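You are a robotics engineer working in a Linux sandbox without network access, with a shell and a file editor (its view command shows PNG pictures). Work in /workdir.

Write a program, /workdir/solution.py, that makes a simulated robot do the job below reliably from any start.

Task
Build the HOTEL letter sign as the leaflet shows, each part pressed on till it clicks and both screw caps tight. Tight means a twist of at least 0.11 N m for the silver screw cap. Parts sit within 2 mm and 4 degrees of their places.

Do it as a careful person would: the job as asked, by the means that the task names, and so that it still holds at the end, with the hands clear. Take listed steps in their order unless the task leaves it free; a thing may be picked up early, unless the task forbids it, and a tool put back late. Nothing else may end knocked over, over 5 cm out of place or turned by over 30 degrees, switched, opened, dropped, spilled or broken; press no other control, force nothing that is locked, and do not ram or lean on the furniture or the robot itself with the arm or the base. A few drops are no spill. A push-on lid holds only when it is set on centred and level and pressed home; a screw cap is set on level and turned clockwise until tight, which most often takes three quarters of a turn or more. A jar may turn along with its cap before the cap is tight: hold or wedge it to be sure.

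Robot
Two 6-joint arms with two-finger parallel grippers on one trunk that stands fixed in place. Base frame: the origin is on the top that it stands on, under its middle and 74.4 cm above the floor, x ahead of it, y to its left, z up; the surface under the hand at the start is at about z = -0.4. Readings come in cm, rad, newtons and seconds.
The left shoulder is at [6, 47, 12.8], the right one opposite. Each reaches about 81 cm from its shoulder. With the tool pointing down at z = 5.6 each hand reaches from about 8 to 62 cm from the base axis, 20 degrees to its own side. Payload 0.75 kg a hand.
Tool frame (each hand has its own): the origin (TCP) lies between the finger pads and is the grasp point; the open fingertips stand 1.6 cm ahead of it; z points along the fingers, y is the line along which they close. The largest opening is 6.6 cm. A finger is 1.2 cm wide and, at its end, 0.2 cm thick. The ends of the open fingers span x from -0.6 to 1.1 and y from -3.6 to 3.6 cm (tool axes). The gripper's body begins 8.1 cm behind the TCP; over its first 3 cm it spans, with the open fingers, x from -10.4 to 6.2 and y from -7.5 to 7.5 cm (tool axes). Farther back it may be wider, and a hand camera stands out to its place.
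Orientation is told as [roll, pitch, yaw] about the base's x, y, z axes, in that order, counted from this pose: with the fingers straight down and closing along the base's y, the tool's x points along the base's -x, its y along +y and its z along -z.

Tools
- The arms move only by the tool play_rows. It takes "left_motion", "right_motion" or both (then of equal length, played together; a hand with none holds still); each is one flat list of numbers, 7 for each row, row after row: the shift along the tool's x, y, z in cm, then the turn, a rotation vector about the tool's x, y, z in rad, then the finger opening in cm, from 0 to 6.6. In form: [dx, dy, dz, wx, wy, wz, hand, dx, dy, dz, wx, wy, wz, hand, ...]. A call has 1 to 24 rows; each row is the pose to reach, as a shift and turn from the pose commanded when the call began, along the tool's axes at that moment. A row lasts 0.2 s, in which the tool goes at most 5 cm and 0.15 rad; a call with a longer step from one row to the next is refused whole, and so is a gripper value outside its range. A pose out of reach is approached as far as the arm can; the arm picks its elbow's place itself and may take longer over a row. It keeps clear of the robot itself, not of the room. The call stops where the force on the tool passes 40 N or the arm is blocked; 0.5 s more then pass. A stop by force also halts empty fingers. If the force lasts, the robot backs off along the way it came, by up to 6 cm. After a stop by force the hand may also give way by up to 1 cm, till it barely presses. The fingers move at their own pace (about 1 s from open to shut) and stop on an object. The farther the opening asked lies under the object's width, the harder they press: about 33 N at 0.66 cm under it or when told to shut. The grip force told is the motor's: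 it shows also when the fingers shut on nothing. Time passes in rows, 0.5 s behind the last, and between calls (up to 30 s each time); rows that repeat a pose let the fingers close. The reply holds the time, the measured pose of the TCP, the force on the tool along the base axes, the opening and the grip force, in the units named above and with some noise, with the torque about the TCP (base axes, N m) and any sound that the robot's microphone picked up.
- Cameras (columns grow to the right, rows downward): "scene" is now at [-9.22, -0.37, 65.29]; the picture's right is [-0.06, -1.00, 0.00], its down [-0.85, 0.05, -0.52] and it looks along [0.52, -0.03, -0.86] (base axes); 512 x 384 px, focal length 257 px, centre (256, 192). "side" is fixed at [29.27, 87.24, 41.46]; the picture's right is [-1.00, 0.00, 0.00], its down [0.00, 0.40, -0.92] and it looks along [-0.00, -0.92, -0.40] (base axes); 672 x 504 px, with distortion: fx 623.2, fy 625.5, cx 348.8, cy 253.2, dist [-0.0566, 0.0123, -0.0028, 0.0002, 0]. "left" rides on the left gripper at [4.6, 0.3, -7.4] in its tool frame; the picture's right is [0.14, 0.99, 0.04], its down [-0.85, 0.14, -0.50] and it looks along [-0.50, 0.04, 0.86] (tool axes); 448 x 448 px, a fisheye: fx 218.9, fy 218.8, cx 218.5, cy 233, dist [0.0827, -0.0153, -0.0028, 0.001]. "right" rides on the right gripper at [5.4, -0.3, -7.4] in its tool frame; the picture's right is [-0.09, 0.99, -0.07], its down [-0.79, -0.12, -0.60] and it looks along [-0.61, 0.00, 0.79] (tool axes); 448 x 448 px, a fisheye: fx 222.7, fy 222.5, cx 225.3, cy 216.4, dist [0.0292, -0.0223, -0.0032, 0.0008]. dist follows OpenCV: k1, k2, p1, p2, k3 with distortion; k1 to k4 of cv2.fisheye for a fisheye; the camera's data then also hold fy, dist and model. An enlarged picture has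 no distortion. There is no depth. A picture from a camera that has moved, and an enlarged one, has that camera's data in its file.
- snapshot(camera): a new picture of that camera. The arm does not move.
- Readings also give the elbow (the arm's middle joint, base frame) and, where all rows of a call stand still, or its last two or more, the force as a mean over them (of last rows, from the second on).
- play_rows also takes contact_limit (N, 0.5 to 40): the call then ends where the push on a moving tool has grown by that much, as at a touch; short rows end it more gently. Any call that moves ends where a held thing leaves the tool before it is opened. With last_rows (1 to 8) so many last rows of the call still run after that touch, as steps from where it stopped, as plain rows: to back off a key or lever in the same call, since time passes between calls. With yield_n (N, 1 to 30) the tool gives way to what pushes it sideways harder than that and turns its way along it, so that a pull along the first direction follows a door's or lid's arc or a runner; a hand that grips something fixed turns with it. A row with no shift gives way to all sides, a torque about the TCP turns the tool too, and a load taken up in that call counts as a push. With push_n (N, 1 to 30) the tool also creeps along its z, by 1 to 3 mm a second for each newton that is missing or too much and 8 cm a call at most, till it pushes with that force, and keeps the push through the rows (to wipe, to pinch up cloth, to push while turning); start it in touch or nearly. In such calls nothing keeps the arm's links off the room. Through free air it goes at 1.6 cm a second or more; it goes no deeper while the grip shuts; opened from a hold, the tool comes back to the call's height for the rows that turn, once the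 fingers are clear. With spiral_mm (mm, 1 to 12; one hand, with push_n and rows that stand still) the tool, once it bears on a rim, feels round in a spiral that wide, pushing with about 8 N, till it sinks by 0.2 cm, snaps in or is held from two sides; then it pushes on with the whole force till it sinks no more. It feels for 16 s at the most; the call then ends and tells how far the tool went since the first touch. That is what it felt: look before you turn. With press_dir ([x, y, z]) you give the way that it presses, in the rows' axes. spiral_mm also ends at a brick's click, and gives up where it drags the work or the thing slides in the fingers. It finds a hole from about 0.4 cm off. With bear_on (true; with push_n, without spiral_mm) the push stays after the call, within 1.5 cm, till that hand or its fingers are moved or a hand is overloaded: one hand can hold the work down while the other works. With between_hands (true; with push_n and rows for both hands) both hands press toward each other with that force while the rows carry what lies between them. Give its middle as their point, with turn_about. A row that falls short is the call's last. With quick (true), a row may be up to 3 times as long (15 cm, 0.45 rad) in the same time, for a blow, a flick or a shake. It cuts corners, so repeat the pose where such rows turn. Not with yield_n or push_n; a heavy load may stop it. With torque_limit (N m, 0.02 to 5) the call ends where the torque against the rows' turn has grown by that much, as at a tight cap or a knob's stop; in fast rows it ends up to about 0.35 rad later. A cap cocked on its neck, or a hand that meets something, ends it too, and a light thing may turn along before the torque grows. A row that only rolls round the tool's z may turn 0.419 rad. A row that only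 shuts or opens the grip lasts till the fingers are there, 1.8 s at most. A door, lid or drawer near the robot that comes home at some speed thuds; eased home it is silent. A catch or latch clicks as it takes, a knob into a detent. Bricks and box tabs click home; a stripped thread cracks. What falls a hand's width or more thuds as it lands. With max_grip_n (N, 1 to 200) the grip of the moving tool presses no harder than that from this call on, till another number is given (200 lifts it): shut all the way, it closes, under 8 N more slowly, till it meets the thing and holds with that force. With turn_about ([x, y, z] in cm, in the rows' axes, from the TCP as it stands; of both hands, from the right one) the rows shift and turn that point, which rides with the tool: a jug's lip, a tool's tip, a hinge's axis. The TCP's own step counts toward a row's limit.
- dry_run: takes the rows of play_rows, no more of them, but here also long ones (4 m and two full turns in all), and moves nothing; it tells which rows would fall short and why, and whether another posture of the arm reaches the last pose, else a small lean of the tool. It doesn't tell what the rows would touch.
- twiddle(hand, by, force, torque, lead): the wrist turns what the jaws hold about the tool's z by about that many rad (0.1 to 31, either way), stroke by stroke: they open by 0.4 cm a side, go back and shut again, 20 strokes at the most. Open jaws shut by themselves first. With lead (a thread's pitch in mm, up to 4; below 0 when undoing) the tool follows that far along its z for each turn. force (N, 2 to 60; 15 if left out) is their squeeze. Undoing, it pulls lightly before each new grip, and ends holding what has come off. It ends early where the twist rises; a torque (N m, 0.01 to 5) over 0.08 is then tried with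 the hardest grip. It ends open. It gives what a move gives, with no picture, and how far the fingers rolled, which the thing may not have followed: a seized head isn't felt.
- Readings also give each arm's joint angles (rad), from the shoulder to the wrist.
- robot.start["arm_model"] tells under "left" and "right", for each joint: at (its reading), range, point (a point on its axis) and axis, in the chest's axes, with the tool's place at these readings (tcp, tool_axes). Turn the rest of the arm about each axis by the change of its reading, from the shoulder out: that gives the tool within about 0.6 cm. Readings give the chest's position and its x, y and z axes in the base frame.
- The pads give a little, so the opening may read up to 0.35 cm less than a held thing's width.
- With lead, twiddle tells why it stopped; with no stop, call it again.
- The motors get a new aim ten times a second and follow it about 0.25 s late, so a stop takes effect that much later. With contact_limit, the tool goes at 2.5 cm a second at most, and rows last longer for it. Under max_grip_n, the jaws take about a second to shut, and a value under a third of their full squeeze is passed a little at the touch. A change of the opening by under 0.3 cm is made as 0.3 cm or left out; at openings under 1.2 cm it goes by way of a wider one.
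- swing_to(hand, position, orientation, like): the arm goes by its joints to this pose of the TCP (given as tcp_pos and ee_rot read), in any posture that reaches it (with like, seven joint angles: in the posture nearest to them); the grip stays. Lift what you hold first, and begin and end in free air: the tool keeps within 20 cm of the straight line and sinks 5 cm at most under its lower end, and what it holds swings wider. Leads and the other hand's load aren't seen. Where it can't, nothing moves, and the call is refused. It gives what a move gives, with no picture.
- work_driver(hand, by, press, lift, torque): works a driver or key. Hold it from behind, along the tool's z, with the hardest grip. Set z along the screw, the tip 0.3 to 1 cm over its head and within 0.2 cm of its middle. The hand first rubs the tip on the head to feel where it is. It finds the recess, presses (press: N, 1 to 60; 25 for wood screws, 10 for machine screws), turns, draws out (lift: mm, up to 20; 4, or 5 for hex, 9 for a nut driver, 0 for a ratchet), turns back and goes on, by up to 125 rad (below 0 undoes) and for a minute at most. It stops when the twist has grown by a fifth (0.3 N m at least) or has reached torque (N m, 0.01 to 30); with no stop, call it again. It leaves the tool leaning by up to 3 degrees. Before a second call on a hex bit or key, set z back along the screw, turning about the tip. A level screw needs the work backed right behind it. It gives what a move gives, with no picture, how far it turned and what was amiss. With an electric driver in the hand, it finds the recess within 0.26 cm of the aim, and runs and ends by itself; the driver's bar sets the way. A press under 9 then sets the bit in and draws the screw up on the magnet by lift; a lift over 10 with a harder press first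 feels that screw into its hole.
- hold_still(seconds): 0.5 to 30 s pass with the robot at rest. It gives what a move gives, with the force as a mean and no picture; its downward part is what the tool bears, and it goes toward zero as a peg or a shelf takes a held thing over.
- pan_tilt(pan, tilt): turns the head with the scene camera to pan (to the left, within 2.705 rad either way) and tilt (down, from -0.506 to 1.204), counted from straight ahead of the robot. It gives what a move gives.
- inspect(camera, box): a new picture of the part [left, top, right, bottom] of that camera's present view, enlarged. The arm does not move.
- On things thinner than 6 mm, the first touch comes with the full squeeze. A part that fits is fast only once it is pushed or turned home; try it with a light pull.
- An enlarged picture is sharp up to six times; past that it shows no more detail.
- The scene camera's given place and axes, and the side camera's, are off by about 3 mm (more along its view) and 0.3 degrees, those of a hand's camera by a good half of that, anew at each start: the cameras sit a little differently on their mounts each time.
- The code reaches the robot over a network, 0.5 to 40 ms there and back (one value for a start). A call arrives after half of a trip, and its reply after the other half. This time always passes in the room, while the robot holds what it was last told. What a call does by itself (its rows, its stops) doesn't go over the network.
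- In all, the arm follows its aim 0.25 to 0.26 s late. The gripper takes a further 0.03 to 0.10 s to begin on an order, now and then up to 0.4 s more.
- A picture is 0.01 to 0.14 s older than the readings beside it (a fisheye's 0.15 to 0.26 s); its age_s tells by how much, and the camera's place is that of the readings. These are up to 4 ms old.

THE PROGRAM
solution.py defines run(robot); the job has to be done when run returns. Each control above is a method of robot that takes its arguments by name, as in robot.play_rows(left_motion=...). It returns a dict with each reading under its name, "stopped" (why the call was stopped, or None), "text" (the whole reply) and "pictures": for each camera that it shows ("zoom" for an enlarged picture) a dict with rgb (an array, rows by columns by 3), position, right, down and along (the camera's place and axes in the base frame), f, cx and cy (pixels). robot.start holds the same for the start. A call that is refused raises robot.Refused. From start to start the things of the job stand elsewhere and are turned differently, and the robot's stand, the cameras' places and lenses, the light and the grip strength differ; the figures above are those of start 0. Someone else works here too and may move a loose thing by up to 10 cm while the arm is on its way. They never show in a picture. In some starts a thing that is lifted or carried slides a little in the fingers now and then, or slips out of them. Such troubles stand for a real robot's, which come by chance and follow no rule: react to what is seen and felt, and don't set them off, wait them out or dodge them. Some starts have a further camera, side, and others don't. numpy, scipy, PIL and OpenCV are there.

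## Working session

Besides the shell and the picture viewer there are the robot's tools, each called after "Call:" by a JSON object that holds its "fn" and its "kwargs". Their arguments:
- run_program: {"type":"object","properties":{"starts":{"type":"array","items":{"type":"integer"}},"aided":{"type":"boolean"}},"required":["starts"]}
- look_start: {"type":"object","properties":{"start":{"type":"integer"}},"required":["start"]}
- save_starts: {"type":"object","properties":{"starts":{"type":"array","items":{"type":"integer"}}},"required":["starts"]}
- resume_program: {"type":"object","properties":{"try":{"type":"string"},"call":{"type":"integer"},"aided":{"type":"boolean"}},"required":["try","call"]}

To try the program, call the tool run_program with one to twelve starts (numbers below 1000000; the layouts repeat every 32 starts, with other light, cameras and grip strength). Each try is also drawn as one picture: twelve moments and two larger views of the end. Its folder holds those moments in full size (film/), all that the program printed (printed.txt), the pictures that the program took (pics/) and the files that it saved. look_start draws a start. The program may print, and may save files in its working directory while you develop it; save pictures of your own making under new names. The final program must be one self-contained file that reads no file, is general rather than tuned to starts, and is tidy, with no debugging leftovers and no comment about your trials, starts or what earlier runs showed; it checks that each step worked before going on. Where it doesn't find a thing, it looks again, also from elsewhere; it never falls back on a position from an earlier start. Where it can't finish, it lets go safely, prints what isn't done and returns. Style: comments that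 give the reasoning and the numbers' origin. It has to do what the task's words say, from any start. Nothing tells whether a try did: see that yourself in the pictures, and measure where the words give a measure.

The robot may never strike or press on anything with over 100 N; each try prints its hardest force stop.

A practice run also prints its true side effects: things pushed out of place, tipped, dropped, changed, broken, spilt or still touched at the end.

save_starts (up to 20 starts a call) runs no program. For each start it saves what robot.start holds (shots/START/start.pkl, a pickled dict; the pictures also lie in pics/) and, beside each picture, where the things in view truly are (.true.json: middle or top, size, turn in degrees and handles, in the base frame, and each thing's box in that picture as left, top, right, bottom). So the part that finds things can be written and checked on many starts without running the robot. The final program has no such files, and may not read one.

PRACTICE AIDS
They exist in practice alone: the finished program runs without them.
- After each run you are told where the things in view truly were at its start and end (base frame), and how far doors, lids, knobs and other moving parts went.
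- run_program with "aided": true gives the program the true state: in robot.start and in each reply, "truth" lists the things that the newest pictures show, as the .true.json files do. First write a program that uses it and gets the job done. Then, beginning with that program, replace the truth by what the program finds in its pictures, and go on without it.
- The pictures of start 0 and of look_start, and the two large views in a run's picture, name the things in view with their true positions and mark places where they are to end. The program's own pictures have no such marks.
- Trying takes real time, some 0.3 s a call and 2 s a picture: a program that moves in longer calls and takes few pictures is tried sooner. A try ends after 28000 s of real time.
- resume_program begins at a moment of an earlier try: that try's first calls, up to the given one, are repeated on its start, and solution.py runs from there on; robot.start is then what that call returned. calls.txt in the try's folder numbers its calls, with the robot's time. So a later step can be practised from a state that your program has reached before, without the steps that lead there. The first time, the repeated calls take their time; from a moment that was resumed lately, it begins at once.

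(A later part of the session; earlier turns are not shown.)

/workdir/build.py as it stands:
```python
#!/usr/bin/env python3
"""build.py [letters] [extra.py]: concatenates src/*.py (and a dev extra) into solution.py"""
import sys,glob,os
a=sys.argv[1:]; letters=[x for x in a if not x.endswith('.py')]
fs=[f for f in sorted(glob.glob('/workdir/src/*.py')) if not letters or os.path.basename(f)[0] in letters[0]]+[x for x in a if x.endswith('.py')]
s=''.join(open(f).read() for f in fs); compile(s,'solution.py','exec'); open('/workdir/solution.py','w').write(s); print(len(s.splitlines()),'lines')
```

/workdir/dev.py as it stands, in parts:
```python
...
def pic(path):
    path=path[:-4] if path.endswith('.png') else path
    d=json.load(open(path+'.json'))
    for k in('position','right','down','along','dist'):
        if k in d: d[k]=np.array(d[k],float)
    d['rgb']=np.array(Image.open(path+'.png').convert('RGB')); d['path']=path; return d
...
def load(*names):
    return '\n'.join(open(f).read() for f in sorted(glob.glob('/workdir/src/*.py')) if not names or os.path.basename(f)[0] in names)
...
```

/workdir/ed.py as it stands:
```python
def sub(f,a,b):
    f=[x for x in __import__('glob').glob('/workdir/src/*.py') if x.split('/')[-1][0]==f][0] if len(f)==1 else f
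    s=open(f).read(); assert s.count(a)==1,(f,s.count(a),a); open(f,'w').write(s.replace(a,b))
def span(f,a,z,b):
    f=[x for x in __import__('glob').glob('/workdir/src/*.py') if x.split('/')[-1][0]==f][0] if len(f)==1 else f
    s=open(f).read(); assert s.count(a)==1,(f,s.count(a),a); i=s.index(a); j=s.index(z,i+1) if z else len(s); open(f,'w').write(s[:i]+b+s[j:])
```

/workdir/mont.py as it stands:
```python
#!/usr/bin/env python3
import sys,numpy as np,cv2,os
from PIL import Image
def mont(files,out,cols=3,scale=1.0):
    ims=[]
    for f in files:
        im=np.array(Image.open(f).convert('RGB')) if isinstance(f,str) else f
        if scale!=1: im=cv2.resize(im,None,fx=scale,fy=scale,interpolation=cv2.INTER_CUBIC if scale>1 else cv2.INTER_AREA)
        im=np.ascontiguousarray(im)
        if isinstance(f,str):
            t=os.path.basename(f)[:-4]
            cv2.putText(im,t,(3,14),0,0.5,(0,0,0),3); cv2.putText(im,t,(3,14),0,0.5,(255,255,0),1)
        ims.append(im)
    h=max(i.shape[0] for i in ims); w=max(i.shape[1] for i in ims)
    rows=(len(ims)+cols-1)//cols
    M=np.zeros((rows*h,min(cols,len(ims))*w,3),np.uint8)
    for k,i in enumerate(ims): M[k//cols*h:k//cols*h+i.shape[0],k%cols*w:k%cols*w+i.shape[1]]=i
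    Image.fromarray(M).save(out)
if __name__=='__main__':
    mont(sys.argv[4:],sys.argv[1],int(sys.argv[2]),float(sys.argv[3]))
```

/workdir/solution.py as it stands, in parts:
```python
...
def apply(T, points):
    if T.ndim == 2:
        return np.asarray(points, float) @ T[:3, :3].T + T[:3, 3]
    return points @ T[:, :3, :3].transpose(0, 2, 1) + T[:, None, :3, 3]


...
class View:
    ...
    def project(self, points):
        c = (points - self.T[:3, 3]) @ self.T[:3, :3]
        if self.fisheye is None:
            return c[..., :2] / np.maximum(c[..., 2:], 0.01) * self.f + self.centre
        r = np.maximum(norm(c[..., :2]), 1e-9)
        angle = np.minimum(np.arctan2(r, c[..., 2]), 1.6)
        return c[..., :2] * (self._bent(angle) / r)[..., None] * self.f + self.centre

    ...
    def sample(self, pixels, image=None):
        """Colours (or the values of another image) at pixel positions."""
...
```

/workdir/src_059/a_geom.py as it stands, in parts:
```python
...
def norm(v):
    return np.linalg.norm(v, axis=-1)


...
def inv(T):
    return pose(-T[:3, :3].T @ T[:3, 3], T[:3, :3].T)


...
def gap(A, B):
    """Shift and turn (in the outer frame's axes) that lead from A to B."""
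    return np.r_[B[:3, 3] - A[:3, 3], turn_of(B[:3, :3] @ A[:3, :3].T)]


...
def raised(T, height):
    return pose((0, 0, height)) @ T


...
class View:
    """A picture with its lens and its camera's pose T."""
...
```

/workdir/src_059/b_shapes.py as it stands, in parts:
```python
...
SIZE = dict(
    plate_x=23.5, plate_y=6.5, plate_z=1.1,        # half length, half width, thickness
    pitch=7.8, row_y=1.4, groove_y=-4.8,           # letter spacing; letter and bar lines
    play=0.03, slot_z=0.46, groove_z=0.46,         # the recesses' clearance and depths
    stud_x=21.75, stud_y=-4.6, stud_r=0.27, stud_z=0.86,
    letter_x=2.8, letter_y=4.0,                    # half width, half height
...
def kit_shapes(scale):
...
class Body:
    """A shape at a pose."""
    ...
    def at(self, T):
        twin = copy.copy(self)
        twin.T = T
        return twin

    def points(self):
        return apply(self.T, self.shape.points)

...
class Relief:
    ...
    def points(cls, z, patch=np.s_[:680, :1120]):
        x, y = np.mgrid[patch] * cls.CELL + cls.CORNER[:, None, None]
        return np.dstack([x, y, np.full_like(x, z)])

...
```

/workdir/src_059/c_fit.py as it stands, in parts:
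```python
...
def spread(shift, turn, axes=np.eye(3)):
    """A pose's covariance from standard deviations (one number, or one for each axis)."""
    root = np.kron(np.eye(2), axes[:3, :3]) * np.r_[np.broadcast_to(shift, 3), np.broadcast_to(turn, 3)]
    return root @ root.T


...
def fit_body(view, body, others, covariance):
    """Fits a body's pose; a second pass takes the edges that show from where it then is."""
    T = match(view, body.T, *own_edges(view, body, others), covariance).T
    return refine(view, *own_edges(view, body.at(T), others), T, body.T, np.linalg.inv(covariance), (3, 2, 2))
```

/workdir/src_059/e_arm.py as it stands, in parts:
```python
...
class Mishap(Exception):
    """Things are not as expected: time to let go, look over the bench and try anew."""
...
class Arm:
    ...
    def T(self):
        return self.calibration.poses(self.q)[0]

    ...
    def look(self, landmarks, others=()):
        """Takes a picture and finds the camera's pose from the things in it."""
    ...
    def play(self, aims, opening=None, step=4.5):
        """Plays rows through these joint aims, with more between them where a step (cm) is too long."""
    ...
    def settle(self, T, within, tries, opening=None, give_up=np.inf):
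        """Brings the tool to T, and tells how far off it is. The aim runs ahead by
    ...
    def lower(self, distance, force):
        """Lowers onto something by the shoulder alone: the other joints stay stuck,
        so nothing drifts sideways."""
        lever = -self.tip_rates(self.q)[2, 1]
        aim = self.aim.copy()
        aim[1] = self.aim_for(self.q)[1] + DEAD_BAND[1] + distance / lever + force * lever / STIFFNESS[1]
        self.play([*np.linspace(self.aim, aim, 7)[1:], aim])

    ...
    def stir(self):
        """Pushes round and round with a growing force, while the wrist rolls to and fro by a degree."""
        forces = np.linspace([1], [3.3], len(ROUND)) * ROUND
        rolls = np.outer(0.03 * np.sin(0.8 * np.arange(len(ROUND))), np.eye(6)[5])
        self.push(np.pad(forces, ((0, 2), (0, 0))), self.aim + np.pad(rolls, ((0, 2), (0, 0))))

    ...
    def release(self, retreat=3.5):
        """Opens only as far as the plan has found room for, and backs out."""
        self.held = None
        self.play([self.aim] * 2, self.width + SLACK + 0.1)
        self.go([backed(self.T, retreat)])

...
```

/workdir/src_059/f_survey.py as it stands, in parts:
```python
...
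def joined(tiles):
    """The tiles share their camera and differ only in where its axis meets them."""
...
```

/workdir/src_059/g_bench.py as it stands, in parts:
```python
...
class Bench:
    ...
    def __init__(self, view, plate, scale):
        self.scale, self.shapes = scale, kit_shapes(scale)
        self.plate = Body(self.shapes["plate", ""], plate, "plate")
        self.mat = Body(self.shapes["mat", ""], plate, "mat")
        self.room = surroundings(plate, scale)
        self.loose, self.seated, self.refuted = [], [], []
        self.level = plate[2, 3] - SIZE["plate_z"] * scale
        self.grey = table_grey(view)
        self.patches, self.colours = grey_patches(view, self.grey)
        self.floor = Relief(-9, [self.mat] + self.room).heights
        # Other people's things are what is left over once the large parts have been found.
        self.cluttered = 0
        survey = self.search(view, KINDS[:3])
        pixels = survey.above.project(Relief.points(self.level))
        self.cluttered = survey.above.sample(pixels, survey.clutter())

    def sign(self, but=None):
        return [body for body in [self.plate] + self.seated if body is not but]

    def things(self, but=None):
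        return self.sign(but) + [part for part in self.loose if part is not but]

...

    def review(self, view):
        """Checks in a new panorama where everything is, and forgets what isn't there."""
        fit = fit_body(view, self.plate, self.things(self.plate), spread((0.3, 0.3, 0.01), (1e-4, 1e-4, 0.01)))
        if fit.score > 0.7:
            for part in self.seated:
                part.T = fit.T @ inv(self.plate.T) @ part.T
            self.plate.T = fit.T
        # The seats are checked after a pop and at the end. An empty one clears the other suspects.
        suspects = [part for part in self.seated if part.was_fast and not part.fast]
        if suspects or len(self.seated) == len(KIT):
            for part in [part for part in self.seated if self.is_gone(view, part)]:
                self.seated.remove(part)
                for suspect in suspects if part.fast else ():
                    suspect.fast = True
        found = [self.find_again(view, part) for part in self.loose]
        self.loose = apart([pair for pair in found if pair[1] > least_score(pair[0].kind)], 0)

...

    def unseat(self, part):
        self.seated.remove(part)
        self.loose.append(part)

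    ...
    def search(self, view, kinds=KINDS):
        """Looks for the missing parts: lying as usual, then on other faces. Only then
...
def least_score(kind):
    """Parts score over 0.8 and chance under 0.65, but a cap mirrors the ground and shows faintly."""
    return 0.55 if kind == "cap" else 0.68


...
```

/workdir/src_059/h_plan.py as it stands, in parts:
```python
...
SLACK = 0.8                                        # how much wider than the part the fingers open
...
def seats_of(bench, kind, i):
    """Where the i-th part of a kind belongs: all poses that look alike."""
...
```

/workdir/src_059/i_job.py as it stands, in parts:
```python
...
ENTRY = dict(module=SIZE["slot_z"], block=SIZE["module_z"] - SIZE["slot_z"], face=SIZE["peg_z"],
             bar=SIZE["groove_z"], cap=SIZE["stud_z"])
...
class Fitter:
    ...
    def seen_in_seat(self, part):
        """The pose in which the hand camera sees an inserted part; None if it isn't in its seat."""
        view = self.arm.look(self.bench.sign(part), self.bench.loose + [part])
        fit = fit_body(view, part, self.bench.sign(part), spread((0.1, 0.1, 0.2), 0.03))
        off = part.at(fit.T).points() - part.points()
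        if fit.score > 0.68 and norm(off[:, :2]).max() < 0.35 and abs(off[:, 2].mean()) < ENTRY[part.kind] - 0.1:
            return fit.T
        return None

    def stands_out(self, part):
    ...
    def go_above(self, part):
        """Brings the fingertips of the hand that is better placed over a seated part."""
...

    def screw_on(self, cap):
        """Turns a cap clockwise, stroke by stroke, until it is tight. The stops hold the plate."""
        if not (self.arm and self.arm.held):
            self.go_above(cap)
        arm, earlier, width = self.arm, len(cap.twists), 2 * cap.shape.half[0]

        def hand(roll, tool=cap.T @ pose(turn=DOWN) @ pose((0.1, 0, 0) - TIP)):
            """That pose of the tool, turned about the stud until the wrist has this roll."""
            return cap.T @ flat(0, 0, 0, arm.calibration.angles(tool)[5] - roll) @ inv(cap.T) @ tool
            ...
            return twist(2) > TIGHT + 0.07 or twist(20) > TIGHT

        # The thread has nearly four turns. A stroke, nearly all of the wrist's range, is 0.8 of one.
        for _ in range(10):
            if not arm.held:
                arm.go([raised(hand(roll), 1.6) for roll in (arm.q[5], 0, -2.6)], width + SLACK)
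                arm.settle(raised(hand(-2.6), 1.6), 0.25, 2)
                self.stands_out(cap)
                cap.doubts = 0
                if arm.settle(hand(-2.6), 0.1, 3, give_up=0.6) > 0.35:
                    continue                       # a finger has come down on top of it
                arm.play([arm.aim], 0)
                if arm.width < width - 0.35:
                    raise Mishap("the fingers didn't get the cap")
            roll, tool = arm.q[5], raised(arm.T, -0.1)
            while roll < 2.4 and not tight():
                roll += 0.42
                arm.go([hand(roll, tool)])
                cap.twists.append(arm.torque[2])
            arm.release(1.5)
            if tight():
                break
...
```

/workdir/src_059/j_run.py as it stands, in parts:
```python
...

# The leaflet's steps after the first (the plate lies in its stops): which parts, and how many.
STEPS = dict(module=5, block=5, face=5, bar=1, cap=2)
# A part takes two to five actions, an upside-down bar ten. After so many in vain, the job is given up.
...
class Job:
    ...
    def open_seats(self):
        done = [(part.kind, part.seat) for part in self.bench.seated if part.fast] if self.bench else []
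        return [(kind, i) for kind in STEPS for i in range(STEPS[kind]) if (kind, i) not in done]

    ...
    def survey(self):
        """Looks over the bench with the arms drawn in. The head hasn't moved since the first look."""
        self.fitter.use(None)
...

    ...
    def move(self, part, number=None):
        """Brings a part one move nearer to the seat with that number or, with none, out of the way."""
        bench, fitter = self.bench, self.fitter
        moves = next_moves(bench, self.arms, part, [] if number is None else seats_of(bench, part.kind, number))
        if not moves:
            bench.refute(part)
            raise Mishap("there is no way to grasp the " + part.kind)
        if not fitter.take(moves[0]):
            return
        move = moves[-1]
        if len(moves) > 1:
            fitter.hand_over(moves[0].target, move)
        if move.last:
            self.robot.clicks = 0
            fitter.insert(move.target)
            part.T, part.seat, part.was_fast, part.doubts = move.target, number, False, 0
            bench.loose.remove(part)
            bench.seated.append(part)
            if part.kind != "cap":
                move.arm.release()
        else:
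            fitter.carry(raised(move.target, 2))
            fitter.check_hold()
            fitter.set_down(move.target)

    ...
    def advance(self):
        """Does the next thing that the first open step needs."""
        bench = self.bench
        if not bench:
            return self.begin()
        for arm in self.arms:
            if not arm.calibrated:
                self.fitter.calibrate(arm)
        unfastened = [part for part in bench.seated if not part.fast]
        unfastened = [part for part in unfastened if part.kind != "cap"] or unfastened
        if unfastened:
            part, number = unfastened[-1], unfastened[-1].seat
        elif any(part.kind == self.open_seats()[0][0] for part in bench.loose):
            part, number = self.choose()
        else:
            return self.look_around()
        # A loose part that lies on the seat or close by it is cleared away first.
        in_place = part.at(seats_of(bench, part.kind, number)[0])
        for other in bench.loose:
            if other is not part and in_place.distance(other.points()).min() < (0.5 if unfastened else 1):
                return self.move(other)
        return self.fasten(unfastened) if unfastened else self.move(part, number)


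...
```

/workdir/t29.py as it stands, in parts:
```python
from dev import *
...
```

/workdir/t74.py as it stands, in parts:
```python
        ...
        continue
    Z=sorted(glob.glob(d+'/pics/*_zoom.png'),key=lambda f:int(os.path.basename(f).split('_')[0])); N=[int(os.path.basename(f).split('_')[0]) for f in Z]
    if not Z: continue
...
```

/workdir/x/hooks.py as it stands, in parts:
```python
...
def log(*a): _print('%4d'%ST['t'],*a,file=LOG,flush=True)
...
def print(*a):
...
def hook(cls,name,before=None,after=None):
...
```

```bash
cd /workdir; cp -r src src_059; cat x/res.py; cat x/pop.py | head -40; cat src/d_chain.py | sed -n 95,162p; cat runs/059_start223/printed.txt; ls runs/059_start223/pics | grep png | sort -n | tail -50 | tr '\n' ' '
```

```text
PATIENCE=16
def _inject(s,view,kinds=KINDS):
    if not s.seated and not s.loose and 'inj' not in ST:
        ST['inj']=1
        for kind in STEPS:
            for i in range(STEPS[kind]):
                if (kind,i) not in OPEN and kind not in OPEN:
                    key=(kind,LETTERS[i] if kind in('block','face') else '')
                    p=Body(s.shapes[key],seats_of(s,kind,i)[0],*key); p.seat,p.fast=i,True; s.seated.append(p)
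hook(Bench,'search',_inject)
_os=Job.open_seats
Job.open_seats=lambda s:[k for k in _os(s) if k[0] not in SKIP]


SPOT=[None]
_pp=pressing_pose
def pressing_pose(arm, part, seat, scale):
    if part.kind!='block' or SPOT[0] is None: return _pp(arm,part,seat,scale)
    a,b=scale*np.array(SPOT[0])
    top = seat @ flat(*(a + b) / 2, part.shape.half[2], np.arctan2(*(b - a)[::-1]))
    poses = np.array([top @ pose(turn=spun("z", yaw) @ DOWN) @ pose(-TIP) for yaw in (-np.pi / 2, np.pi / 2)])
    strain = arm.chain.strain(poses)
    return strain.min(), poses[strain.argmin()], norm(b - a)
_ph=Fitter.press_home
Listener.pops=property(lambda s:0,lambda s,v:None)
def probe(s,part):
    tool=s.go_above(part); arm=s.arm; s.seen_in_seat(part)
    arm.settle(arm.above(tool,.35),.2,3); arm.lower(.2,3); aim,force=arm.aim_for(arm.q),3
    for goal in (18,24,28):
        arm.push(-np.outer(np.r_[np.linspace(force, goal, 4)[1:], goal], UP), aim); force=goal
    log('   AT',apply(inv(part.T)@arm.T,TIP))
    arm.push(-np.outer(np.linspace(force, 0, 4)[1:], UP), aim); arm.go([raised(tool, 2.6)])
def press_home(s,part,clicks):
    if part.kind!='block' or part.letter=='T': return _ph(s,part,clicks)
    stem=((-1.85,-1.2),(-1.85,1.2))
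    try:
        SPOT[0]=stem; log('TEST click at stem',part.letter); _ph(s,part,clicks)
        if s.robot.clicks:
            log('TEST probe stem'); probe(s,part)
            SPOT[0]=None; log('TEST probe usual'); probe(s,part)
            if part.letter in 'HO': SPOT[0]=((1.85,-1.2),(1.85,1.2)); log('TEST probe far'); probe(s,part)
    finally: SPOT[0]=None
    if not s.robot.clicks: log('TEST click usual'); part.doubts=0; _ph(s,part,clicks)
Fitter.press_home=press_home
for k in ('face','bar','cap'): STEPS[k]=0
    return pose(reply[hand + "_tcp_pos"],
                spun("z", yaw) @ spun("y", pitch) @ spun("x", roll) @ DOWN)


def roll_pitch_yaw(T):
    R = T[:3, :3] @ DOWN
    return [np.arctan2(R[2, 1], R[2, 2]), -np.arcsin(R[2, 0]), np.arctan2(R[1, 0], R[0, 0])]


class Calibration:
    """Learns from the hand camera where the tool truly is (a Kalman filter).

    The readings are off by several degrees, but in an orderly way: each joint
    has an offset and bends with its load. The rest of the state ties the base
    to the scene camera's picture of the bench, which is shifted, tilted and
    (as the kit's size is only estimated) scaled about that camera.
    """

    # Standard deviations at the outset: 2 degrees a joint, as the task has it. What the
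    # model leaves over ("local") measures about 0.8 mm and 4 mrad.
    PARTS = dict(offset=[0.035] * 6, bend=[0.02] * 6, shift=[0.6] * 3, tilt=[0.003] * 3,
                 scale=[0.012], tool=[0.1] * 3 + [0.004] * 3, local=[0.08] * 3 + [0.004] * 3)

    def __init__(self, chain, mount, eye):
        self.chain, self.mount, self.eye = chain, mount, eye
        self.deviations = np.concatenate(list(self.PARTS.values()))
        self.state, self.covariance = 0 * self.deviations, np.diag(self.deviations ** 2)
        self.last_q = np.zeros(6)

    def poses(self, q, state=None):
        """The true poses of the tool and of its camera."""
        offset, bend, shift, tilt, scale, tool, local = np.split(
            self.state if state is None else state, (6, 12, 15, 18, 19, 25))
        T = self.chain.tool(q + offset + bend * self.chain.leverage(q) / 40)
        p = T[:3, 3]
        shift = shift + np.cross(tilt, p - self.chain.shoulder) + scale * (p - self.eye)
        T = moved(T, np.r_[shift, tilt] + local) @ pose(tool[:3], tool[3:])
        return T, T @ pose(self.mount[:3, 3] * (1 + scale), self.mount[:3, :3])

    def angles(self, T):
        """The readings at which the tool is truly at T, or as near as the arm gets."""
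        read = T
        for _ in range(5):
            q = self.chain.angles(read, 0.2)
            read = self.chain.tool(q) @ inv(self.poses(q)[0]) @ T
        return np.clip(self.chain.angles(read, 0.2), *(self.chain.limits + (0.04, -0.04)).T)

    def _rates(self, q):
        camera = self.poses(q)[1]
        return np.array([gap(camera, self.poses(q, self.state + step)[1]) / 1e-3
                         for step in 1e-3 * np.eye(len(self.state))]).T

    def expect(self, q):
        """The camera's pose and its covariance. What was learnt locally fades with distance."""
        keep = np.ones(len(self.state))
        keep[-6:] = 0.9 * np.exp(-norm(q - self.last_q) / 0.5)
        self.state, self.last_q = self.state * keep, q
        self.covariance = (self.covariance * np.outer(keep, keep)
                           + np.diag((1 - keep ** 2) * self.deviations ** 2))
        H = self._rates(q)
        return self.poses(q)[1], H @ self.covariance @ H.T

    def learn(self, q, camera, information):
        H, P = self._rates(q), self.covariance
        S = H @ P @ H.T
        for _ in range(3):
            self.state = self.state + P @ H.T @ np.linalg.solve(S, gap(self.poses(q)[1], camera))
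        self.covariance = P - P @ H.T @ np.linalg.solve(np.eye(6) + information @ S, information) @ H @ P
Trying anew: the part has just been moved
Trying anew: stopped in row 8 (left hand): the held thing left the tool; the commanded pose is now the measured one
Trying anew: a fitted part has come loose
Cap 1 is tight at 0.24 N m.
Trying anew: the part isn't in its seat
Cap 2 is tight at 0.19 N m.
The sign is built.
620_left.png 636_left.png 645_left.png 647_left.png 651_left.png 653_left.png 670_left.png 690_left.png 711_left.png 731_left.png 738_left.png 741_left.png 743_left.png 747_left.png 754_right.png 756_right.png 762_right.png 764_right.png 781_right.png 802_right.png 808_scene.png 809_zoom.png 810_zoom.png 811_zoom.png 812_zoom.png 813_zoom.png 814_zoom.png 815_zoom.png 816_zoom.png 817_zoom.png 818_zoom.png 819_zoom.png 820_zoom.png 824_right.png 845_right.png 866_right.png 875_right.png 877_scene.png 878_zoom.png 879_zoom.png 880_zoom.png 881_zoom.png 882_zoom.png 883_zoom.png 884_zoom.png 885_zoom.png 886_zoom.png 887_zoom.png 888_zoom.png 889_zoom.png 
```

```bash
cd /workdir; ls src_059; export OMP_NUM_THREADS=1 OPENBLAS_NUM_THREADS=1; python3 -c "
from dev import *
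import cv2
ims=[]
for n in (781,802,824,845):
    im=cv2.cvtColor(cv2.imread('runs/059_start223/pics/%d_right.png'%n),cv2.COLOR_BGR2RGB); im=cv2.resize(im[80:305,120:345],None,fx=2,fy=2,interpolation=cv2.INTER_CUBIC); cv2.putText(im,str(n),(3,16),0,.6,(0,255,0),2); ims.append(im)
mont(ims,'v/a.png',4,1)
"
python3 - <<'E'
import glob,re,numpy as np
rows=[]
for f in sorted(glob.glob('/workdir/runs/0[345]*/log.txt')):
    L=open(f).read().split('\n'); cap=False
    for i,l in enumerate(L):
        if 'MOVE' in l: cap='MOVE cap' in l
        if cap and 'STANDS' in l:
            m=re.search(r'STANDS (\S+) \[(.*)\]',l); v=np.array(m.group(2).split(),float); s=float(m.group(1).split('/')[-1]); rows.append([s,*v])
            if 'MISHAP' in L[i+1]: print(f[14:-8],l)
R=np.array(rows); print(len(R)); print(np.percentile(R,[0,.5,2,10,50,90,98,99.5,100],axis=0).round(2))
E
```

```text
a_geom.py
b_shapes.py
c_fit.py
d_chain.py
e_arm.py
f_survey.py
g_bench.py
h_plan.py
i_job.py
j_run.py
043_start151 4541    #509 look 0.90/457 [ 0.    0.01 -0.  ] STANDS 0.67 [-0.03  0.02  0.03  0.01  0.02  0.  ]
043_start151 11500    #854 look 0.87/428 [-0.01 -0.07  0.  ] STANDS 0.68 [-0.03  0.04 -0.01  0.01  0.01  0.  ]
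058_start211 1370    #142 look 0.82/356 [0.01 0.02 0.  ] STANDS 0.66 [ 0.08 -0.03  0.36  0.01  0.02  0.  ]
1649
[[ 0.66 -0.18 -0.23 -0.1  -0.05 -0.04  0.  ]
 [ 0.71 -0.11 -0.13 -0.06 -0.04 -0.04  0.  ]
 [ 0.74 -0.08 -0.11 -0.03 -0.03 -0.03  0.  ]
 [ 0.78 -0.06 -0.09  0.03 -0.02 -0.02 -0.  ]
 [ 0.86  0.01 -0.04  0.14  0.01  0.    0.  ]
 [ 0.92  0.09  0.05  0.26  0.03  0.02  0.  ]
 [ 0.94  0.11  0.12  0.34  0.03  0.03  0.  ]
 [ 0.95  0.13  0.16  0.38  0.04  0.04  0.  ]
 [ 0.98  0.15  0.21  0.48  0.06  0.05  0.  ]]
```

View /workdir/v/a.png

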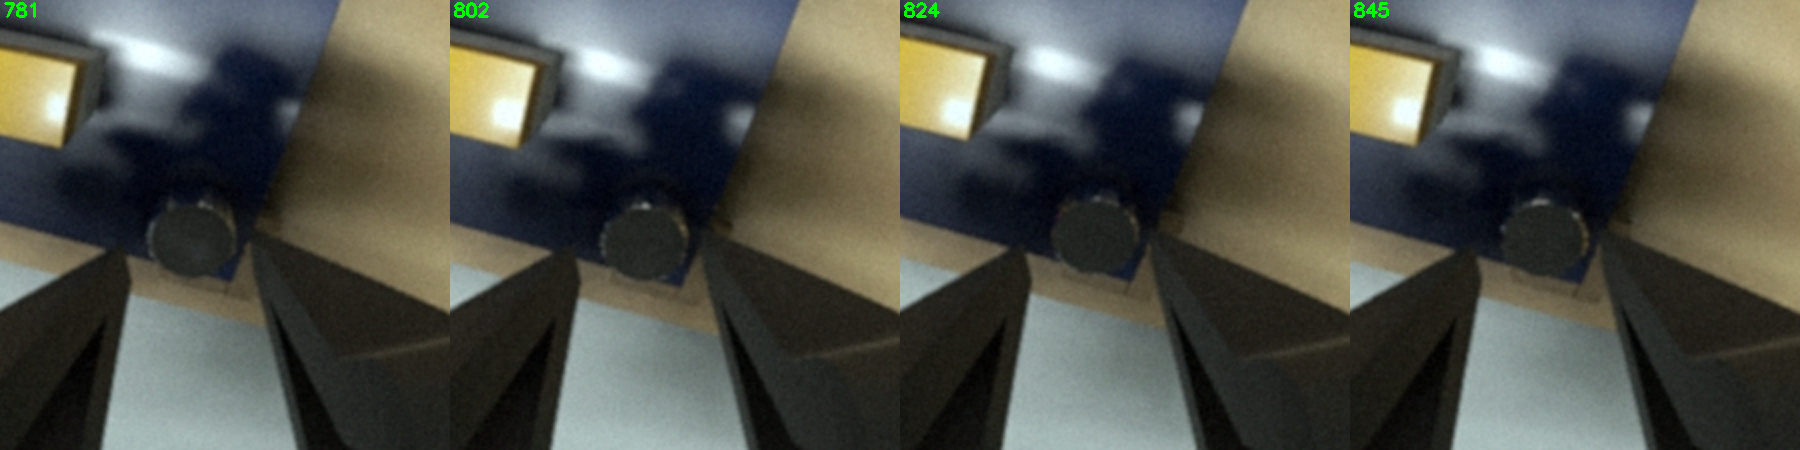

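```bash
cd /workdir; export OMP_NUM_THREADS=1 OPENBLAS_NUM_THREADS=1; diff -r src src_059 && python3 - <<'E'
from ed import *
# bench
sub('g','''        self.mat = Body(self.shapes["mat", ""], plate, "mat")
''','''        self.plate.seat, self.plate.fast = 0, True
        self.home = plate                          # the plate's pose when last seen in its stops
        self.mat = Body(self.shapes["mat", ""], plate, "mat")
''')
span('g','''    def review(self, view):''','''        # The seats are checked after a pop''','''    def review_plate(self, view):
        """Fits the plate anew, and sees whether it still lies in its stops."""
        plate, others = self.plate.at(self.home), self.things(self.plate)
        level = fit_body(view, plate, others, spread((0.3, 0.3, 0.01), (1e-4, 1e-4, 0.01)))
        tilted = fit_body(view, plate, others, spread(0.3, (0.01, 0.015, 0.01), self.home))
        # On a stop, a corner stands 6 mm high; the fit is good to 2 mm.
        lift = (plate.at(tilted.T).points() - plate.points())[:, 2].max()
        fit = tilted if lift > 0.35 and tilted.score > level.score + 0.03 else level
        if fit.score > 0.7:
            for part in self.seated:
                part.T = fit.T @ inv(self.plate.T) @ part.T
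            self.plate.T, self.plate.fast = fit.T, fit is level
            if self.plate.fast:
                self.home = fit.T

    def review(self, view):
        """Checks in a new panorama where everything is, and forgets what isn't there."""
        self.review_plate(view)
''')
sub('g','''    def unseat(self, part):''','''    def seat(self, part, T, number):
        part.T, part.seat, part.was_fast, part.doubts = T, number, False, 0
        self.loose.remove(part)
        self.seated.append(part)

    def unseat(self, part):''')
# fitter
sub('i','''        if fit.score > 0.68 and norm(off[:, :2]).max() < 0.35 and abs(off[:, 2].mean()) < ENTRY[part.kind] - 0.1:
            return fit.T
        return None
''','''        inside = norm(off[:, :2]).max() < 0.35 and abs(off[:, 2].mean()) < ENTRY[part.kind] - 0.1
        return fit.T if inside and fit.score > least_score(part.kind) else None
''')
sub('i','''                cap.doubts = 0
''','')
sub('i','''                if arm.width < width - 0.35:
''','''                cap.doubts = cap.doubts + 1 if arm.width < width - 0.35 else 0
                if cap.doubts:
''')
sub('i','''    def screw_on(self, cap):''','''    def reseat_plate(self):
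        """Takes the plate's higher end by the stud, or by the cap on it, and slides it back into the stops."""
        bench = self.bench
        end = int(bench.plate.T[2, 0] > 0)
        handle = Body(bench.shapes["cap", ""], seats_of(bench, "cap", end)[0], "cap")
        tool = raised(self.go_above(handle), SIZE["stud_z"] / 2 - SIZE["cap_z"])
        arm, goal = self.arm, bench.home @ inv(bench.plate.T) @ tool
        arm.settle(raised(tool, 2.4), 0.25, 2, 2 * SIZE["cap_r"] + SLACK)
        arm.look(bench.sign(), bench.loose)
        if arm.settle(tool, 0.1, 3, give_up=0.6) > 0.35:
            raise Mishap("the fingers don't get round the stud")
        # Used as a handle, a cap may come a little loose, so it is to be tightened again.
        for part in bench.seated:
            part.fast &= (part.kind, part.seat) != ("cap", end)
        arm.play([arm.aim], 0)
        arm.settle(raised(goal, (tool - goal)[2, 3]), 0.1, 3)
        arm.lower((arm.T - goal)[2, 3], 2)
        arm.stir()
        arm.release()

    def screw_on(self, cap):''')
# job
sub('j','''# The leaflet's steps after the first (the plate lies in its stops): which parts, and how many.
STEPS = dict(module=5,''','''# The leaflet's steps: which parts, and how many. The plate lies in its stops, unless lifted out by mishap.
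STEPS = dict(plate=1, module=5,''')
sub('j','''for part in self.bench.seated if part.fast] if self.bench else []''','''for part in self.bench.sign() if part.fast] if self.bench else []''')
sub('j','''        bench, fitter = self.bench, self.fitter
        moves =''','''        bench, fitter = self.bench, self.fitter
        # A cap that has dropped onto a stud stays there: pulled off, it may bind and lift the plate.
        # Were it beside the stud, it would be 1.3 cm from its seat.
        if part.kind == "cap" and part.doubts < 2 and number is not None:
            for _, i in self.open_seats():
                seat = seats_of(bench, "cap", i)[0]
                if norm((part.T - seat)[:2, 3]) < 0.65:
                    return bench.seat(part, seat, i)
        moves =''')
sub('j','''            part.T, part.seat, part.was_fast, part.doubts = move.target, number, False, 0
            bench.loose.remove(part)
            bench.seated.append(part)
''','''            bench.seat(part, move.target, number)
''')
sub('j','''        unfastened = [part for part in bench.seated if not part.fast]
''','''        if not bench.plate.fast:
            self.fitter.reseat_plate()
            return self.survey()
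        unfastened = [part for part in bench.seated if not part.fast]
''')
E
diff -r src_059 src | head -150
cat > t75.py <<'E'
# margins of the plate check in all stored scene surveys
from t29 import *
import sys
for run in sys.argv[1:]:
  for d in sorted(glob.glob('runs/%s_*'%run)):
    S=sorted(glob.glob(d+'/*s.pkl')); T0=None; n=0
    for f in S:
        v,T,k,grey,cl,(L,Se)=pickle.load(open(f,'rb'))
        if v['fisheye'] is not None: continue
        n+=1
        if T0 is not None and len(Se)<18 and n<8:
            w=View.__new__(View); vars(w).update(v); w.rgb=np.float32(w.rgb)
            plate=Body(sh['plate',''],T0); others=[Body(sh[a,c],P,a,c) for a,c,P in PL+Se if (a,c) not in [(x,y) for x,y,_ in Se] or any(P is Q for _,_,Q in Se)]
            level = fit_body(w, plate, others, spread((0.3, 0.3, 0.01), (1e-4, 1e-4, 0.01)))
            tilted = fit_body(w, plate, others, spread(0.3, (0.01, 0.015, 0.01), T0))
            print(f[5:],len(Se),'%.2f %.3f %.2f'%(level.score,tilted.score-level.score,(plate.at(tilted.T).points() - plate.points())[:, 2].max()),flush=True)
        elif T0 is None: sh=kit_shapes(k)
        T0,PL=T,L
E
(python3 t75.py 058 045 044 043 > o1.txt 2>&1 &); python3 t75.py 041 036 034 > o2.txt 2>&1; while pgrep -f t75.py >/dev/null; do sleep 2; done; cat o1.txt o2.txt | wc -l; cat o1.txt o2.txt | sort -k5 -n | tail -5;  cat o1.txt o2.txt | sort -k4 -n | tail -5
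```

```text
diff -r src_059/g_bench.py src/g_bench.py
30a31,32
>         self.plate.seat, self.plate.fast = 0, True
>         self.home = plate                          # the plate's pose when last seen in its stops
77,79c79,86
<     def review(self, view):
<         """Checks in a new panorama where everything is, and forgets what isn't there."""
<         fit = fit_body(view, self.plate, self.things(self.plate), spread((0.3, 0.3, 0.01), (1e-4, 1e-4, 0.01)))
---
>     def review_plate(self, view):
>         """Fits the plate anew, and sees whether it still lies in its stops."""
>         plate, others = self.plate.at(self.home), self.things(self.plate)
>         level = fit_body(view, plate, others, spread((0.3, 0.3, 0.01), (1e-4, 1e-4, 0.01)))
>         tilted = fit_body(view, plate, others, spread(0.3, (0.01, 0.015, 0.01), self.home))
>         # On a stop, a corner stands 6 mm high; the fit is good to 2 mm.
>         lift = (plate.at(tilted.T).points() - plate.points())[:, 2].max()
>         fit = tilted if lift > 0.35 and tilted.score > level.score + 0.03 else level
83c90,96
<             self.plate.T = fit.T
---
>             self.plate.T, self.plate.fast = fit.T, fit is level
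>             if self.plate.fast:
>                 self.home = fit.T
> 
>     def review(self, view):
>         """Checks in a new panorama where everything is, and forgets what isn't there."""
>         self.review_plate(view)
98a112,116
> 
>     def seat(self, part, T, number):
>         part.T, part.seat, part.was_fast, part.doubts = T, number, False, 0
>         self.loose.remove(part)
>         self.seated.append(part)
diff -r src_059/i_job.py src/i_job.py
205,207c205,206
<         if fit.score > 0.68 and norm(off[:, :2]).max() < 0.35 and abs(off[:, 2].mean()) < ENTRY[part.kind] - 0.1:
<             return fit.T
<         return None
---
>         inside = norm(off[:, :2]).max() < 0.35 and abs(off[:, 2].mean()) < ENTRY[part.kind] - 0.1
>         return fit.T if inside and fit.score > least_score(part.kind) else None
246a246,265
>     def reseat_plate(self):
>         """Takes the plate's higher end by the stud, or by the cap on it, and slides it back into the stops."""
>         bench = self.bench
>         end = int(bench.plate.T[2, 0] > 0)
>         handle = Body(bench.shapes["cap", ""], seats_of(bench, "cap", end)[0], "cap")
>         tool = raised(self.go_above(handle), SIZE["stud_z"] / 2 - SIZE["cap_z"])
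>         arm, goal = self.arm, bench.home @ inv(bench.plate.T) @ tool
>         arm.settle(raised(tool, 2.4), 0.25, 2, 2 * SIZE["cap_r"] + SLACK)
>         arm.look(bench.sign(), bench.loose)
>         if arm.settle(tool, 0.1, 3, give_up=0.6) > 0.35:
>             raise Mishap("the fingers don't get round the stud")
>         # Used as a handle, a cap may come a little loose, so it is to be tightened again.
>         for part in bench.seated:
>             part.fast &= (part.kind, part.seat) != ("cap", end)
>         arm.play([arm.aim], 0)
>         arm.settle(raised(goal, (tool - goal)[2, 3]), 0.1, 3)
>         arm.lower((arm.T - goal)[2, 3], 2)
>         arm.stir()
>         arm.release()
> 
274d292
<                 cap.doubts = 0
278c296,297
<                 if arm.width < width - 0.35:
---
>                 cap.doubts = cap.doubts + 1 if arm.width < width - 0.35 else 0
>                 if cap.doubts:
diff -r src_059/j_run.py src/j_run.py
7,8c7,8
< # The leaflet's steps after the first (the plate lies in its stops): which parts, and how many.
< STEPS = dict(module=5, block=5, face=5, bar=1, cap=2)
---
> # The leaflet's steps: which parts, and how many. The plate lies in its stops, unless lifted out by mishap.
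> STEPS = dict(plate=1, module=5, block=5, face=5, bar=1, cap=2)
26c26
<         done = [(part.kind, part.seat) for part in self.bench.seated if part.fast] if self.bench else []
---
>         done = [(part.kind, part.seat) for part in self.bench.sign() if part.fast] if self.bench else []
113a114,120
>         # A cap that has dropped onto a stud stays there: pulled off, it may bind and lift the plate.
>         # Were it beside the stud, it would be 1.3 cm from its seat.
>         if part.kind == "cap" and part.doubts < 2 and number is not None:
>             for _, i in self.open_seats():
>                 seat = seats_of(bench, "cap", i)[0]
>                 if norm((part.T - seat)[:2, 3]) < 0.65:
>                     return bench.seat(part, seat, i)
126,128c133
<             part.T, part.seat, part.was_fast, part.doubts = move.target, number, False, 0
<             bench.loose.remove(part)
<             bench.seated.append(part)
---
>             bench.seat(part, move.target, number)
173a179,181
>         if not bench.plate.fast:
>             self.fitter.reseat_plate()
>             return self.survey()
128
044_start156/131s.pkl 17 0.97 0.001 0.12
043_start151/143s.pkl 15 0.77 0.002 0.13
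044_start156/114s.pkl 16 0.97 0.002 0.13
034_start113/105s.pkl 15 0.97 -0.001 0.14
043_start151/122s.pkl 16 0.93 0.002 0.19
043_start152/104s.pkl 14 0.97 0.002 0.04
044_start156/114s.pkl 16 0.97 0.002 0.13
045_start167/051s.pkl 7 0.95 0.002 0.05
058_start207/069s.pkl 9 0.97 0.002 0.01
036_start117/051s.pkl 4 0.96 0.009 -0.00
```

```bash
cd /workdir; export OMP_NUM_THREADS=1 OPENBLAS_NUM_THREADS=1; cat > mkres.py <<'E'
# mkres.py RUN_startS OPEN : writes x/res2.py, which resumes with the first survey's plate and camera
from t29 import *
import sys
d='runs/'+sys.argv[1]
Z=sorted(glob.glob(d+'/pics/*_zoom.png'),key=lambda f:int(os.path.basename(f).split('_')[0]))[:12]
v=joined([pic(f) for f in Z]); T,k=find_plate(v)
open('x/res2.py','w').write('''
OPEN=%s; SKIP=[]
def find_plate(view):
    view.T=np.array(%r); return np.array(%r),%r
'''%(sys.argv[2],v.T.tolist(),T.tolist(),float(k))+open('x/res.py').read().replace('for kind in STEPS:','for kind in list(STEPS)[1:]:'))
E
python3 mkres.py 059_start225 "[]"; ./build.py x/hooks.py x/res2.py
```

```text
2562 lines
```

Call:
{"fn": "resume_program", "kwargs": {"try": "059_start225", "call": 1045}}

```text
start 225: the program ran to its end; ended at 1838 s after 20 calls; force stops 0; side effects: none; picture: runs/060_start225/film.png
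truly, at the start (base frame, cm): grey light module middle [50.1, 25.4, 1.0], turned 109.0 degrees; grey light module middle [41.7, 15.7, 1.0], turned -76.0 degrees; grey light module middle [46.6, 7.0, 1.0], turned -76.0 degrees; grey light module middle [47.0, 13.5, 1.0], turned -95.0 degrees; grey light module middle [49.9, -8.5, 1.0], turned -135.0 degrees; white letter h block middle [40.9, 2.6, 1.7], turned -53.0 degrees; white letter o block middle [41.4, -6.1, 1.7], turned -73.0 degrees; white letter t block middle [43.6, 30.6, 1.7], turned 82.0 degrees; white letter e block middle [37.0, 22.4, 1.7], turned 176.0 degrees; white letter l block middle [40.5, 9.2, 1.7], turned -95.0 degrees; yellow letter h face middle [38.0, -15.2, 0.9], turned 9.0 degrees; yellow letter o face middle [44.9, -39.7, 0.9], turned -69.0 degrees; yellow letter t face middle [42.3, -31.2, 0.9], turned 108.0 degrees; yellow letter e face middle [41.6, -24.4, 0.9], turned 102.0 degrees; yellow letter l face middle [25.5, -39.8, 0.9], turned -62.0 degrees; red light bar middle [51.2, -21.4, 1.0], turned -94.0 degrees
truly, at the end (base frame, cm): grey light module middle [28.0, 2.4, 2.0], turned -90.0 degrees; grey light module middle [27.9, 9.9, 1.9], turned 90.0 degrees; grey light module middle [28.1, -12.6, 2.2], turned 90.0 degrees; grey light module middle [28.0, -6.9, 2.1], turned 91.0 degrees; grey light module middle [28.1, -20.1, 2.3], turned 90.0 degrees; white letter h block middle [28.0, 8.1, 3.0], turned 91.0 degrees; white letter o block middle [28.0, 0.6, 3.1], turned -90.0 degrees; white letter t block middle [28.0, -6.9, 3.2], turned -90.0 degrees; white letter e block middle [28.1, -14.4, 3.3], turned -90.0 degrees; white letter l block middle [28.1, -21.9, 3.4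], turned -90.0 degrees; yellow letter h face middle [28.0, 8.2, 4.3], turned 90.0 degrees; yellow letter o face middle [28.0, 0.7, 4.4], turned -90.0 degrees; yellow letter t face middle [28.0, -6.8, 4.5], turned -90.0 degrees; yellow letter e face middle [28.1, -14.3, 4.6], turned -90.0 degrees; yellow letter l face middle [28.1, -21.8, 4.7], turned -90.0 degrees; red light bar middle [22.1, -6.9, 2.2], turned -90.0 degrees
The sign is built.
```

```bash
cd /workdir; echo "hook(Job,'begin',None,lambda s,r,c:(s.survey(),log('PLATE',s.bench.plate.fast,gap(s.bench.home,s.bench.plate.T))))" >> x/res.py; cat >> x/hooks.py <<'E'
hook(Bench,'review_plate',None,lambda s,r,c,v:log('   PLATE',s.plate.fast,gap(s.mat.T,s.plate.T)*[1,1,1,100,100,100]))
hook(Bench,'seat',lambda s,p,T,n:p.kind=='cap' and log('   SEAT cap',n,gap(T,p.T)[:3]))
E
export OMP_NUM_THREADS=1 OPENBLAS_NUM_THREADS=1; python3 mkres.py 059_start225 "[]"; ./build.py x/hooks.py x/res2.py
```

```text
2565 lines
```

Call:
{"fn": "resume_program", "kwargs": {"try": "059_start225", "call": 1045}}

```text
start 225: the program ran to its end; ended at 2353 s after 498 calls; force stops 0; side effects: none; picture: runs/061_start225/film.png
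truly, at the start (base frame, cm): grey light module middle [50.1, 25.4, 1.0], turned 109.0 degrees; grey light module middle [41.7, 15.7, 1.0], turned -76.0 degrees; grey light module middle [46.6, 7.0, 1.0], turned -76.0 degrees; grey light module middle [47.0, 13.5, 1.0], turned -95.0 degrees; grey light module middle [49.9, -8.5, 1.0], turned -135.0 degrees; white letter h block middle [40.9, 2.6, 1.7], turned -53.0 degrees; white letter o block middle [41.4, -6.1, 1.7], turned -73.0 degrees; white letter t block middle [43.6, 30.6, 1.7], turned 82.0 degrees; white letter e block middle [37.0, 22.4, 1.7], turned 176.0 degrees; white letter l block middle [40.5, 9.2, 1.7], turned -95.0 degrees; yellow letter h face middle [38.0, -15.2, 0.9], turned 9.0 degrees; yellow letter o face middle [44.9, -39.7, 0.9], turned -69.0 degrees; yellow letter t face middle [42.3, -31.2, 0.9], turned 108.0 degrees; yellow letter e face middle [41.6, -24.4, 0.9], turned 102.0 degrees; yellow letter l face middle [25.5, -39.8, 0.9], turned -62.0 degrees; red light bar middle [51.2, -21.4, 1.0], turned -94.0 degrees
truly, at the end (base frame, cm): white letter h block middle [28.2, 8.2, 3.0], turned 91.0 degrees; white letter o block middle [28.3, 0.7, 3.1], turned -89.0 degrees; white letter t block middle [28.4, -6.8, 3.2], turned -89.0 degrees; white letter e block middle [28.5, -14.3, 3.3], turned -89.0 degrees; white letter l block middle [28.6, -21.8, 3.4], turned -89.0 degrees; yellow letter h face middle [28.2, 8.2, 4.3], turned 91.0 degrees; yellow letter o face middle [28.3, 0.7, 4.4], turned -89.0 degrees; yellow letter t face middle [28.4, -6.8, 4.5], turned -89.0 degrees; yellow letter e face middle [28.5, -14.3, 4.6], turned -89.0 degrees; yellow letter l face middle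 [28.6, -21.8, 4.7], turned -89.0 degrees; red light bar middle [22.4, -6.9, 2.2], turned -89.0 degrees; silver screw cap middle [22.3, 14.0, 2.3], turned 10.0 degrees; silver screw cap middle [22.9, -27.8, 2.9], turned -149.0 degrees; green t-shirt middle [30.2, -61.8, 2.7], its own corners (two of the hem, then the upper outer ends) [[22.3, -62.4, -0.3], [29.5, -61.4, -0.3], [35.3, -71.5, -0.4], [24.6, -54.2, -0.4]], the middle of its top edge [38.6, -63.9, 0.0], 21% lying open
Not done: plate 1, cap 2
```

```bash
cd /workdir; cat runs/061_start225/log.txt | cut -c1-220
```

```text
1836 #1 SURVEY missing [] scale 0.962 [27.74 -7.27  1.5 ]
1836    PLATE False [-0.3  -0.08  0.33 -1.36  0.21 -1.35]
1836 #2 SURVEY missing [] scale 0.962 [27.44 -7.35  1.83]
1836 PLATE False [-0.3  -0.08  0.33 -0.01  0.   -0.01]
1850 calibrated left #5 look 0.96/555 [-0.08 -0.21 -0.02]
1862 calibrated right #8 look 0.93/394 [-0.09  0.02  0.05]
1881    lower   [-8.6 -4.2 19.1]
1886    push 0  [ 23.84 -28.27   2.06] [-6.7  0.  13.8]
1891    PLATE False [-0.14 -0.07  0.33 -1.28  0.18 -0.75]
1891 #10 SURVEY missing [] scale 0.962 [27.6  -7.33  1.83]
1909    lower   [-5.6 -4.4 18.1]
1914    push 0  [ 23.75 -28.27   2.05] [-5.9 -3.4 18.9]
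1919    PLATE False [-0.11 -0.06  0.33 -1.33  0.24 -0.71]
1919 #12 SURVEY missing [] scale 0.962 [27.63 -7.33  1.83]
1937    lower   [-5.9 -3.  19. ]
1942    push 0  [ 23.72 -28.28   2.07] [-5.8 -3.7 21.2]
1947    PLATE False [-0.09 -0.06  0.33 -1.35  0.24 -0.68]
1947 #14 SURVEY missing [] scale 0.962 [27.66 -7.32  1.83]
1965    lower   [-3.6 -3.  18.4]
1970    push 0  [ 23.82 -28.24   2.06] [-5.2 -2.4 16.6]
1975    PLATE False [-0.06 -0.05  0.33 -1.36  0.22 -0.63]
1975 #16 SURVEY missing [] scale 0.962 [27.68 -7.31  1.83]
1997    lower   [-4.5 -3.5 19.6]
2001    push 0  [ 23.79 -28.3    2.04] [-1.7 -1.9 14.3]
2007    PLATE False [-0.07 -0.09  0.32 -1.35  0.22 -0.67]
2007 #18 SURVEY missing [] scale 0.962 [27.67 -7.36  1.82]
2025    lower   [-4.3 -3.3 19. ]
2030    push 0  [ 23.78 -28.3    2.04] [-2.9 -2.  15.2]
2035    PLATE False [-0.03 -0.09  0.33 -1.34  0.21 -0.51]
2035 #20 SURVEY missing [] scale 0.962 [27.71 -7.35  1.83]
2053    lower   [-5.8 -6.2 21.5]
2057    push 0  [ 23.8  -28.34   2.04] [-4.7 -4.1 18. ]
2063    PLATE False [-0.01 -0.07  0.34 -1.21  0.23 -0.41]
2063 #22 SURVEY missing [] scale 0.962 [27.73 -7.34  1.84]
2081    lower   [-5.4 -3.4 19.5]
2085    push 0  [ 23.78 -28.32   2.02] [-3.3 -2.7 18.4]
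2091    PLATE False [ 0.01 -0.05  0.32 -1.34  0.2  -0.46]
2091 #24 SURVEY missing [] scale 0.962 [27.75 -7.31  1.82]
2109    lower   [-4.1 -5.4 18.7]
2114    push 0  [ 23.76 -28.33   2.04] [-4.6 -3.7 18.5]
2119    PLATE False [ 0.03 -0.03  0.32 -1.4   0.21 -0.48]
2119 #26 SURVEY missing [] scale 0.962 [27.77 -7.3   1.82]
2141    lower   [-4.  -2.5 18.1]
2145    push 0  [ 23.78 -28.24   2.05] [-4.  -5.1 20.3]
2150    PLATE False [-0.05 -0.08  0.32 -1.36  0.22 -0.73]
2150 #28 SURVEY missing [] scale 0.962 [27.7  -7.34  1.82]
2173    lower   [-4.6 -2.9 18.8]
2177    push 0  [ 23.79 -28.27   2.04] [-4.1 -1.8 14.3]
2182    PLATE False [-0.03 -0.07  0.33 -1.32  0.23 -0.7 ]
2182 #30 SURVEY missing [] scale 0.962 [27.71 -7.33  1.83]
2201    lower   [-2.6 -3.1 17.9]
2205    push 0  [ 23.82 -28.29   2.05] [-1.  -4.4 17.7]
2210    PLATE False [-0.03 -0.06  0.32 -1.42  0.21 -0.78]
2210 #32 SURVEY missing [] scale 0.962 [27.71 -7.32  1.82]
2229    lower   [-3.8 -2.1 17.1]
2233    push 0  [ 23.76 -28.22   2.04] [-4.4 -2.  17.2]
2238    PLATE False [-0.03 -0.09  0.32 -1.36  0.21 -0.72]
2238 #34 SURVEY missing [] scale 0.962 [27.72 -7.35  1.82]
2257    lower   [-3.8 -3.9 17.3]
2261    push 0  [ 23.81 -28.28   2.03] [-2.8 -2.5 14.6]
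2266    PLATE False [-0.01 -0.07  0.33 -1.33  0.24 -0.66]
2266 #36 SURVEY missing [] scale 0.962 [27.74 -7.34  1.83]
2285    lower   [-3.1 -3.6 17.5]
2290    push 0  [ 23.76 -28.26   2.04] [-5.  -2.4 16.8]
2295    PLATE False [-0.   -0.07  0.32 -1.38  0.23 -0.69]
2295 #38 SURVEY missing [] scale 0.962 [27.74 -7.33  1.82]
2317    lower   [-3.7 -4.5 17.6]
2321    push 0  [ 23.77 -28.33   2.  ] [-2.5 -4.5 16.3]
2326    PLATE False [ 0.02 -0.06  0.32 -1.38  0.21 -0.65]
2326 #40 SURVEY missing [] scale 0.962 [27.76 -7.32  1.82]
2343    lower   [-3.5 -4.  19.9]
2347    push 0  [ 23.77 -28.29   2.04] [-1.  -1.9 12.9]
2352    PLATE False [ 0.02 -0.04  0.32 -1.47  0.2  -0.71]
2352 #42 SURVEY missing [] scale 0.962 [27.77 -7.31  1.82]
2352 END Not done: plate 1, cap 2
```

```bash
cd /workdir; export OMP_NUM_THREADS=1 OPENBLAS_NUM_THREADS=1; cp final_059.py solution.py; cat > t76.py <<'E'
from t29 import *
import sys
def pans(d):
    Z=sorted(glob.glob('runs/'+d+'/pics/*_zoom.png'),key=lambda f:int(os.path.basename(f).split('_')[0]))
    return [Z[i:i+12] for i in range(0,len(Z),12)]
A=pans('059_start225'); B=pans(sys.argv[1])
v=joined([pic(f) for f in A[0]]); T,k=find_plate(v); ims=[]
for Z in [A[0]]+[B[int(i)] for i in sys.argv[2:]]:
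    w=joined([pic(f) for f in Z]); w.T=v.T
    for x0,x1 in((-25,-19),(19,25)):
        y,x=np.mgrid[9:-9:720j,x0:x1:240j]; im=np.uint8(w.sample(w.project(apply(T,np.dstack([x,y,0*x])))))
        cv2.putText(im,os.path.basename(Z[0])[:4],(3,16),0,.6,(0,255,0),2); ims.append(im)
mont(ims,'v/a.png',len(ims),1)
E
python3 t76.py 061_start225 2 -1
```

```text
(no output)
```

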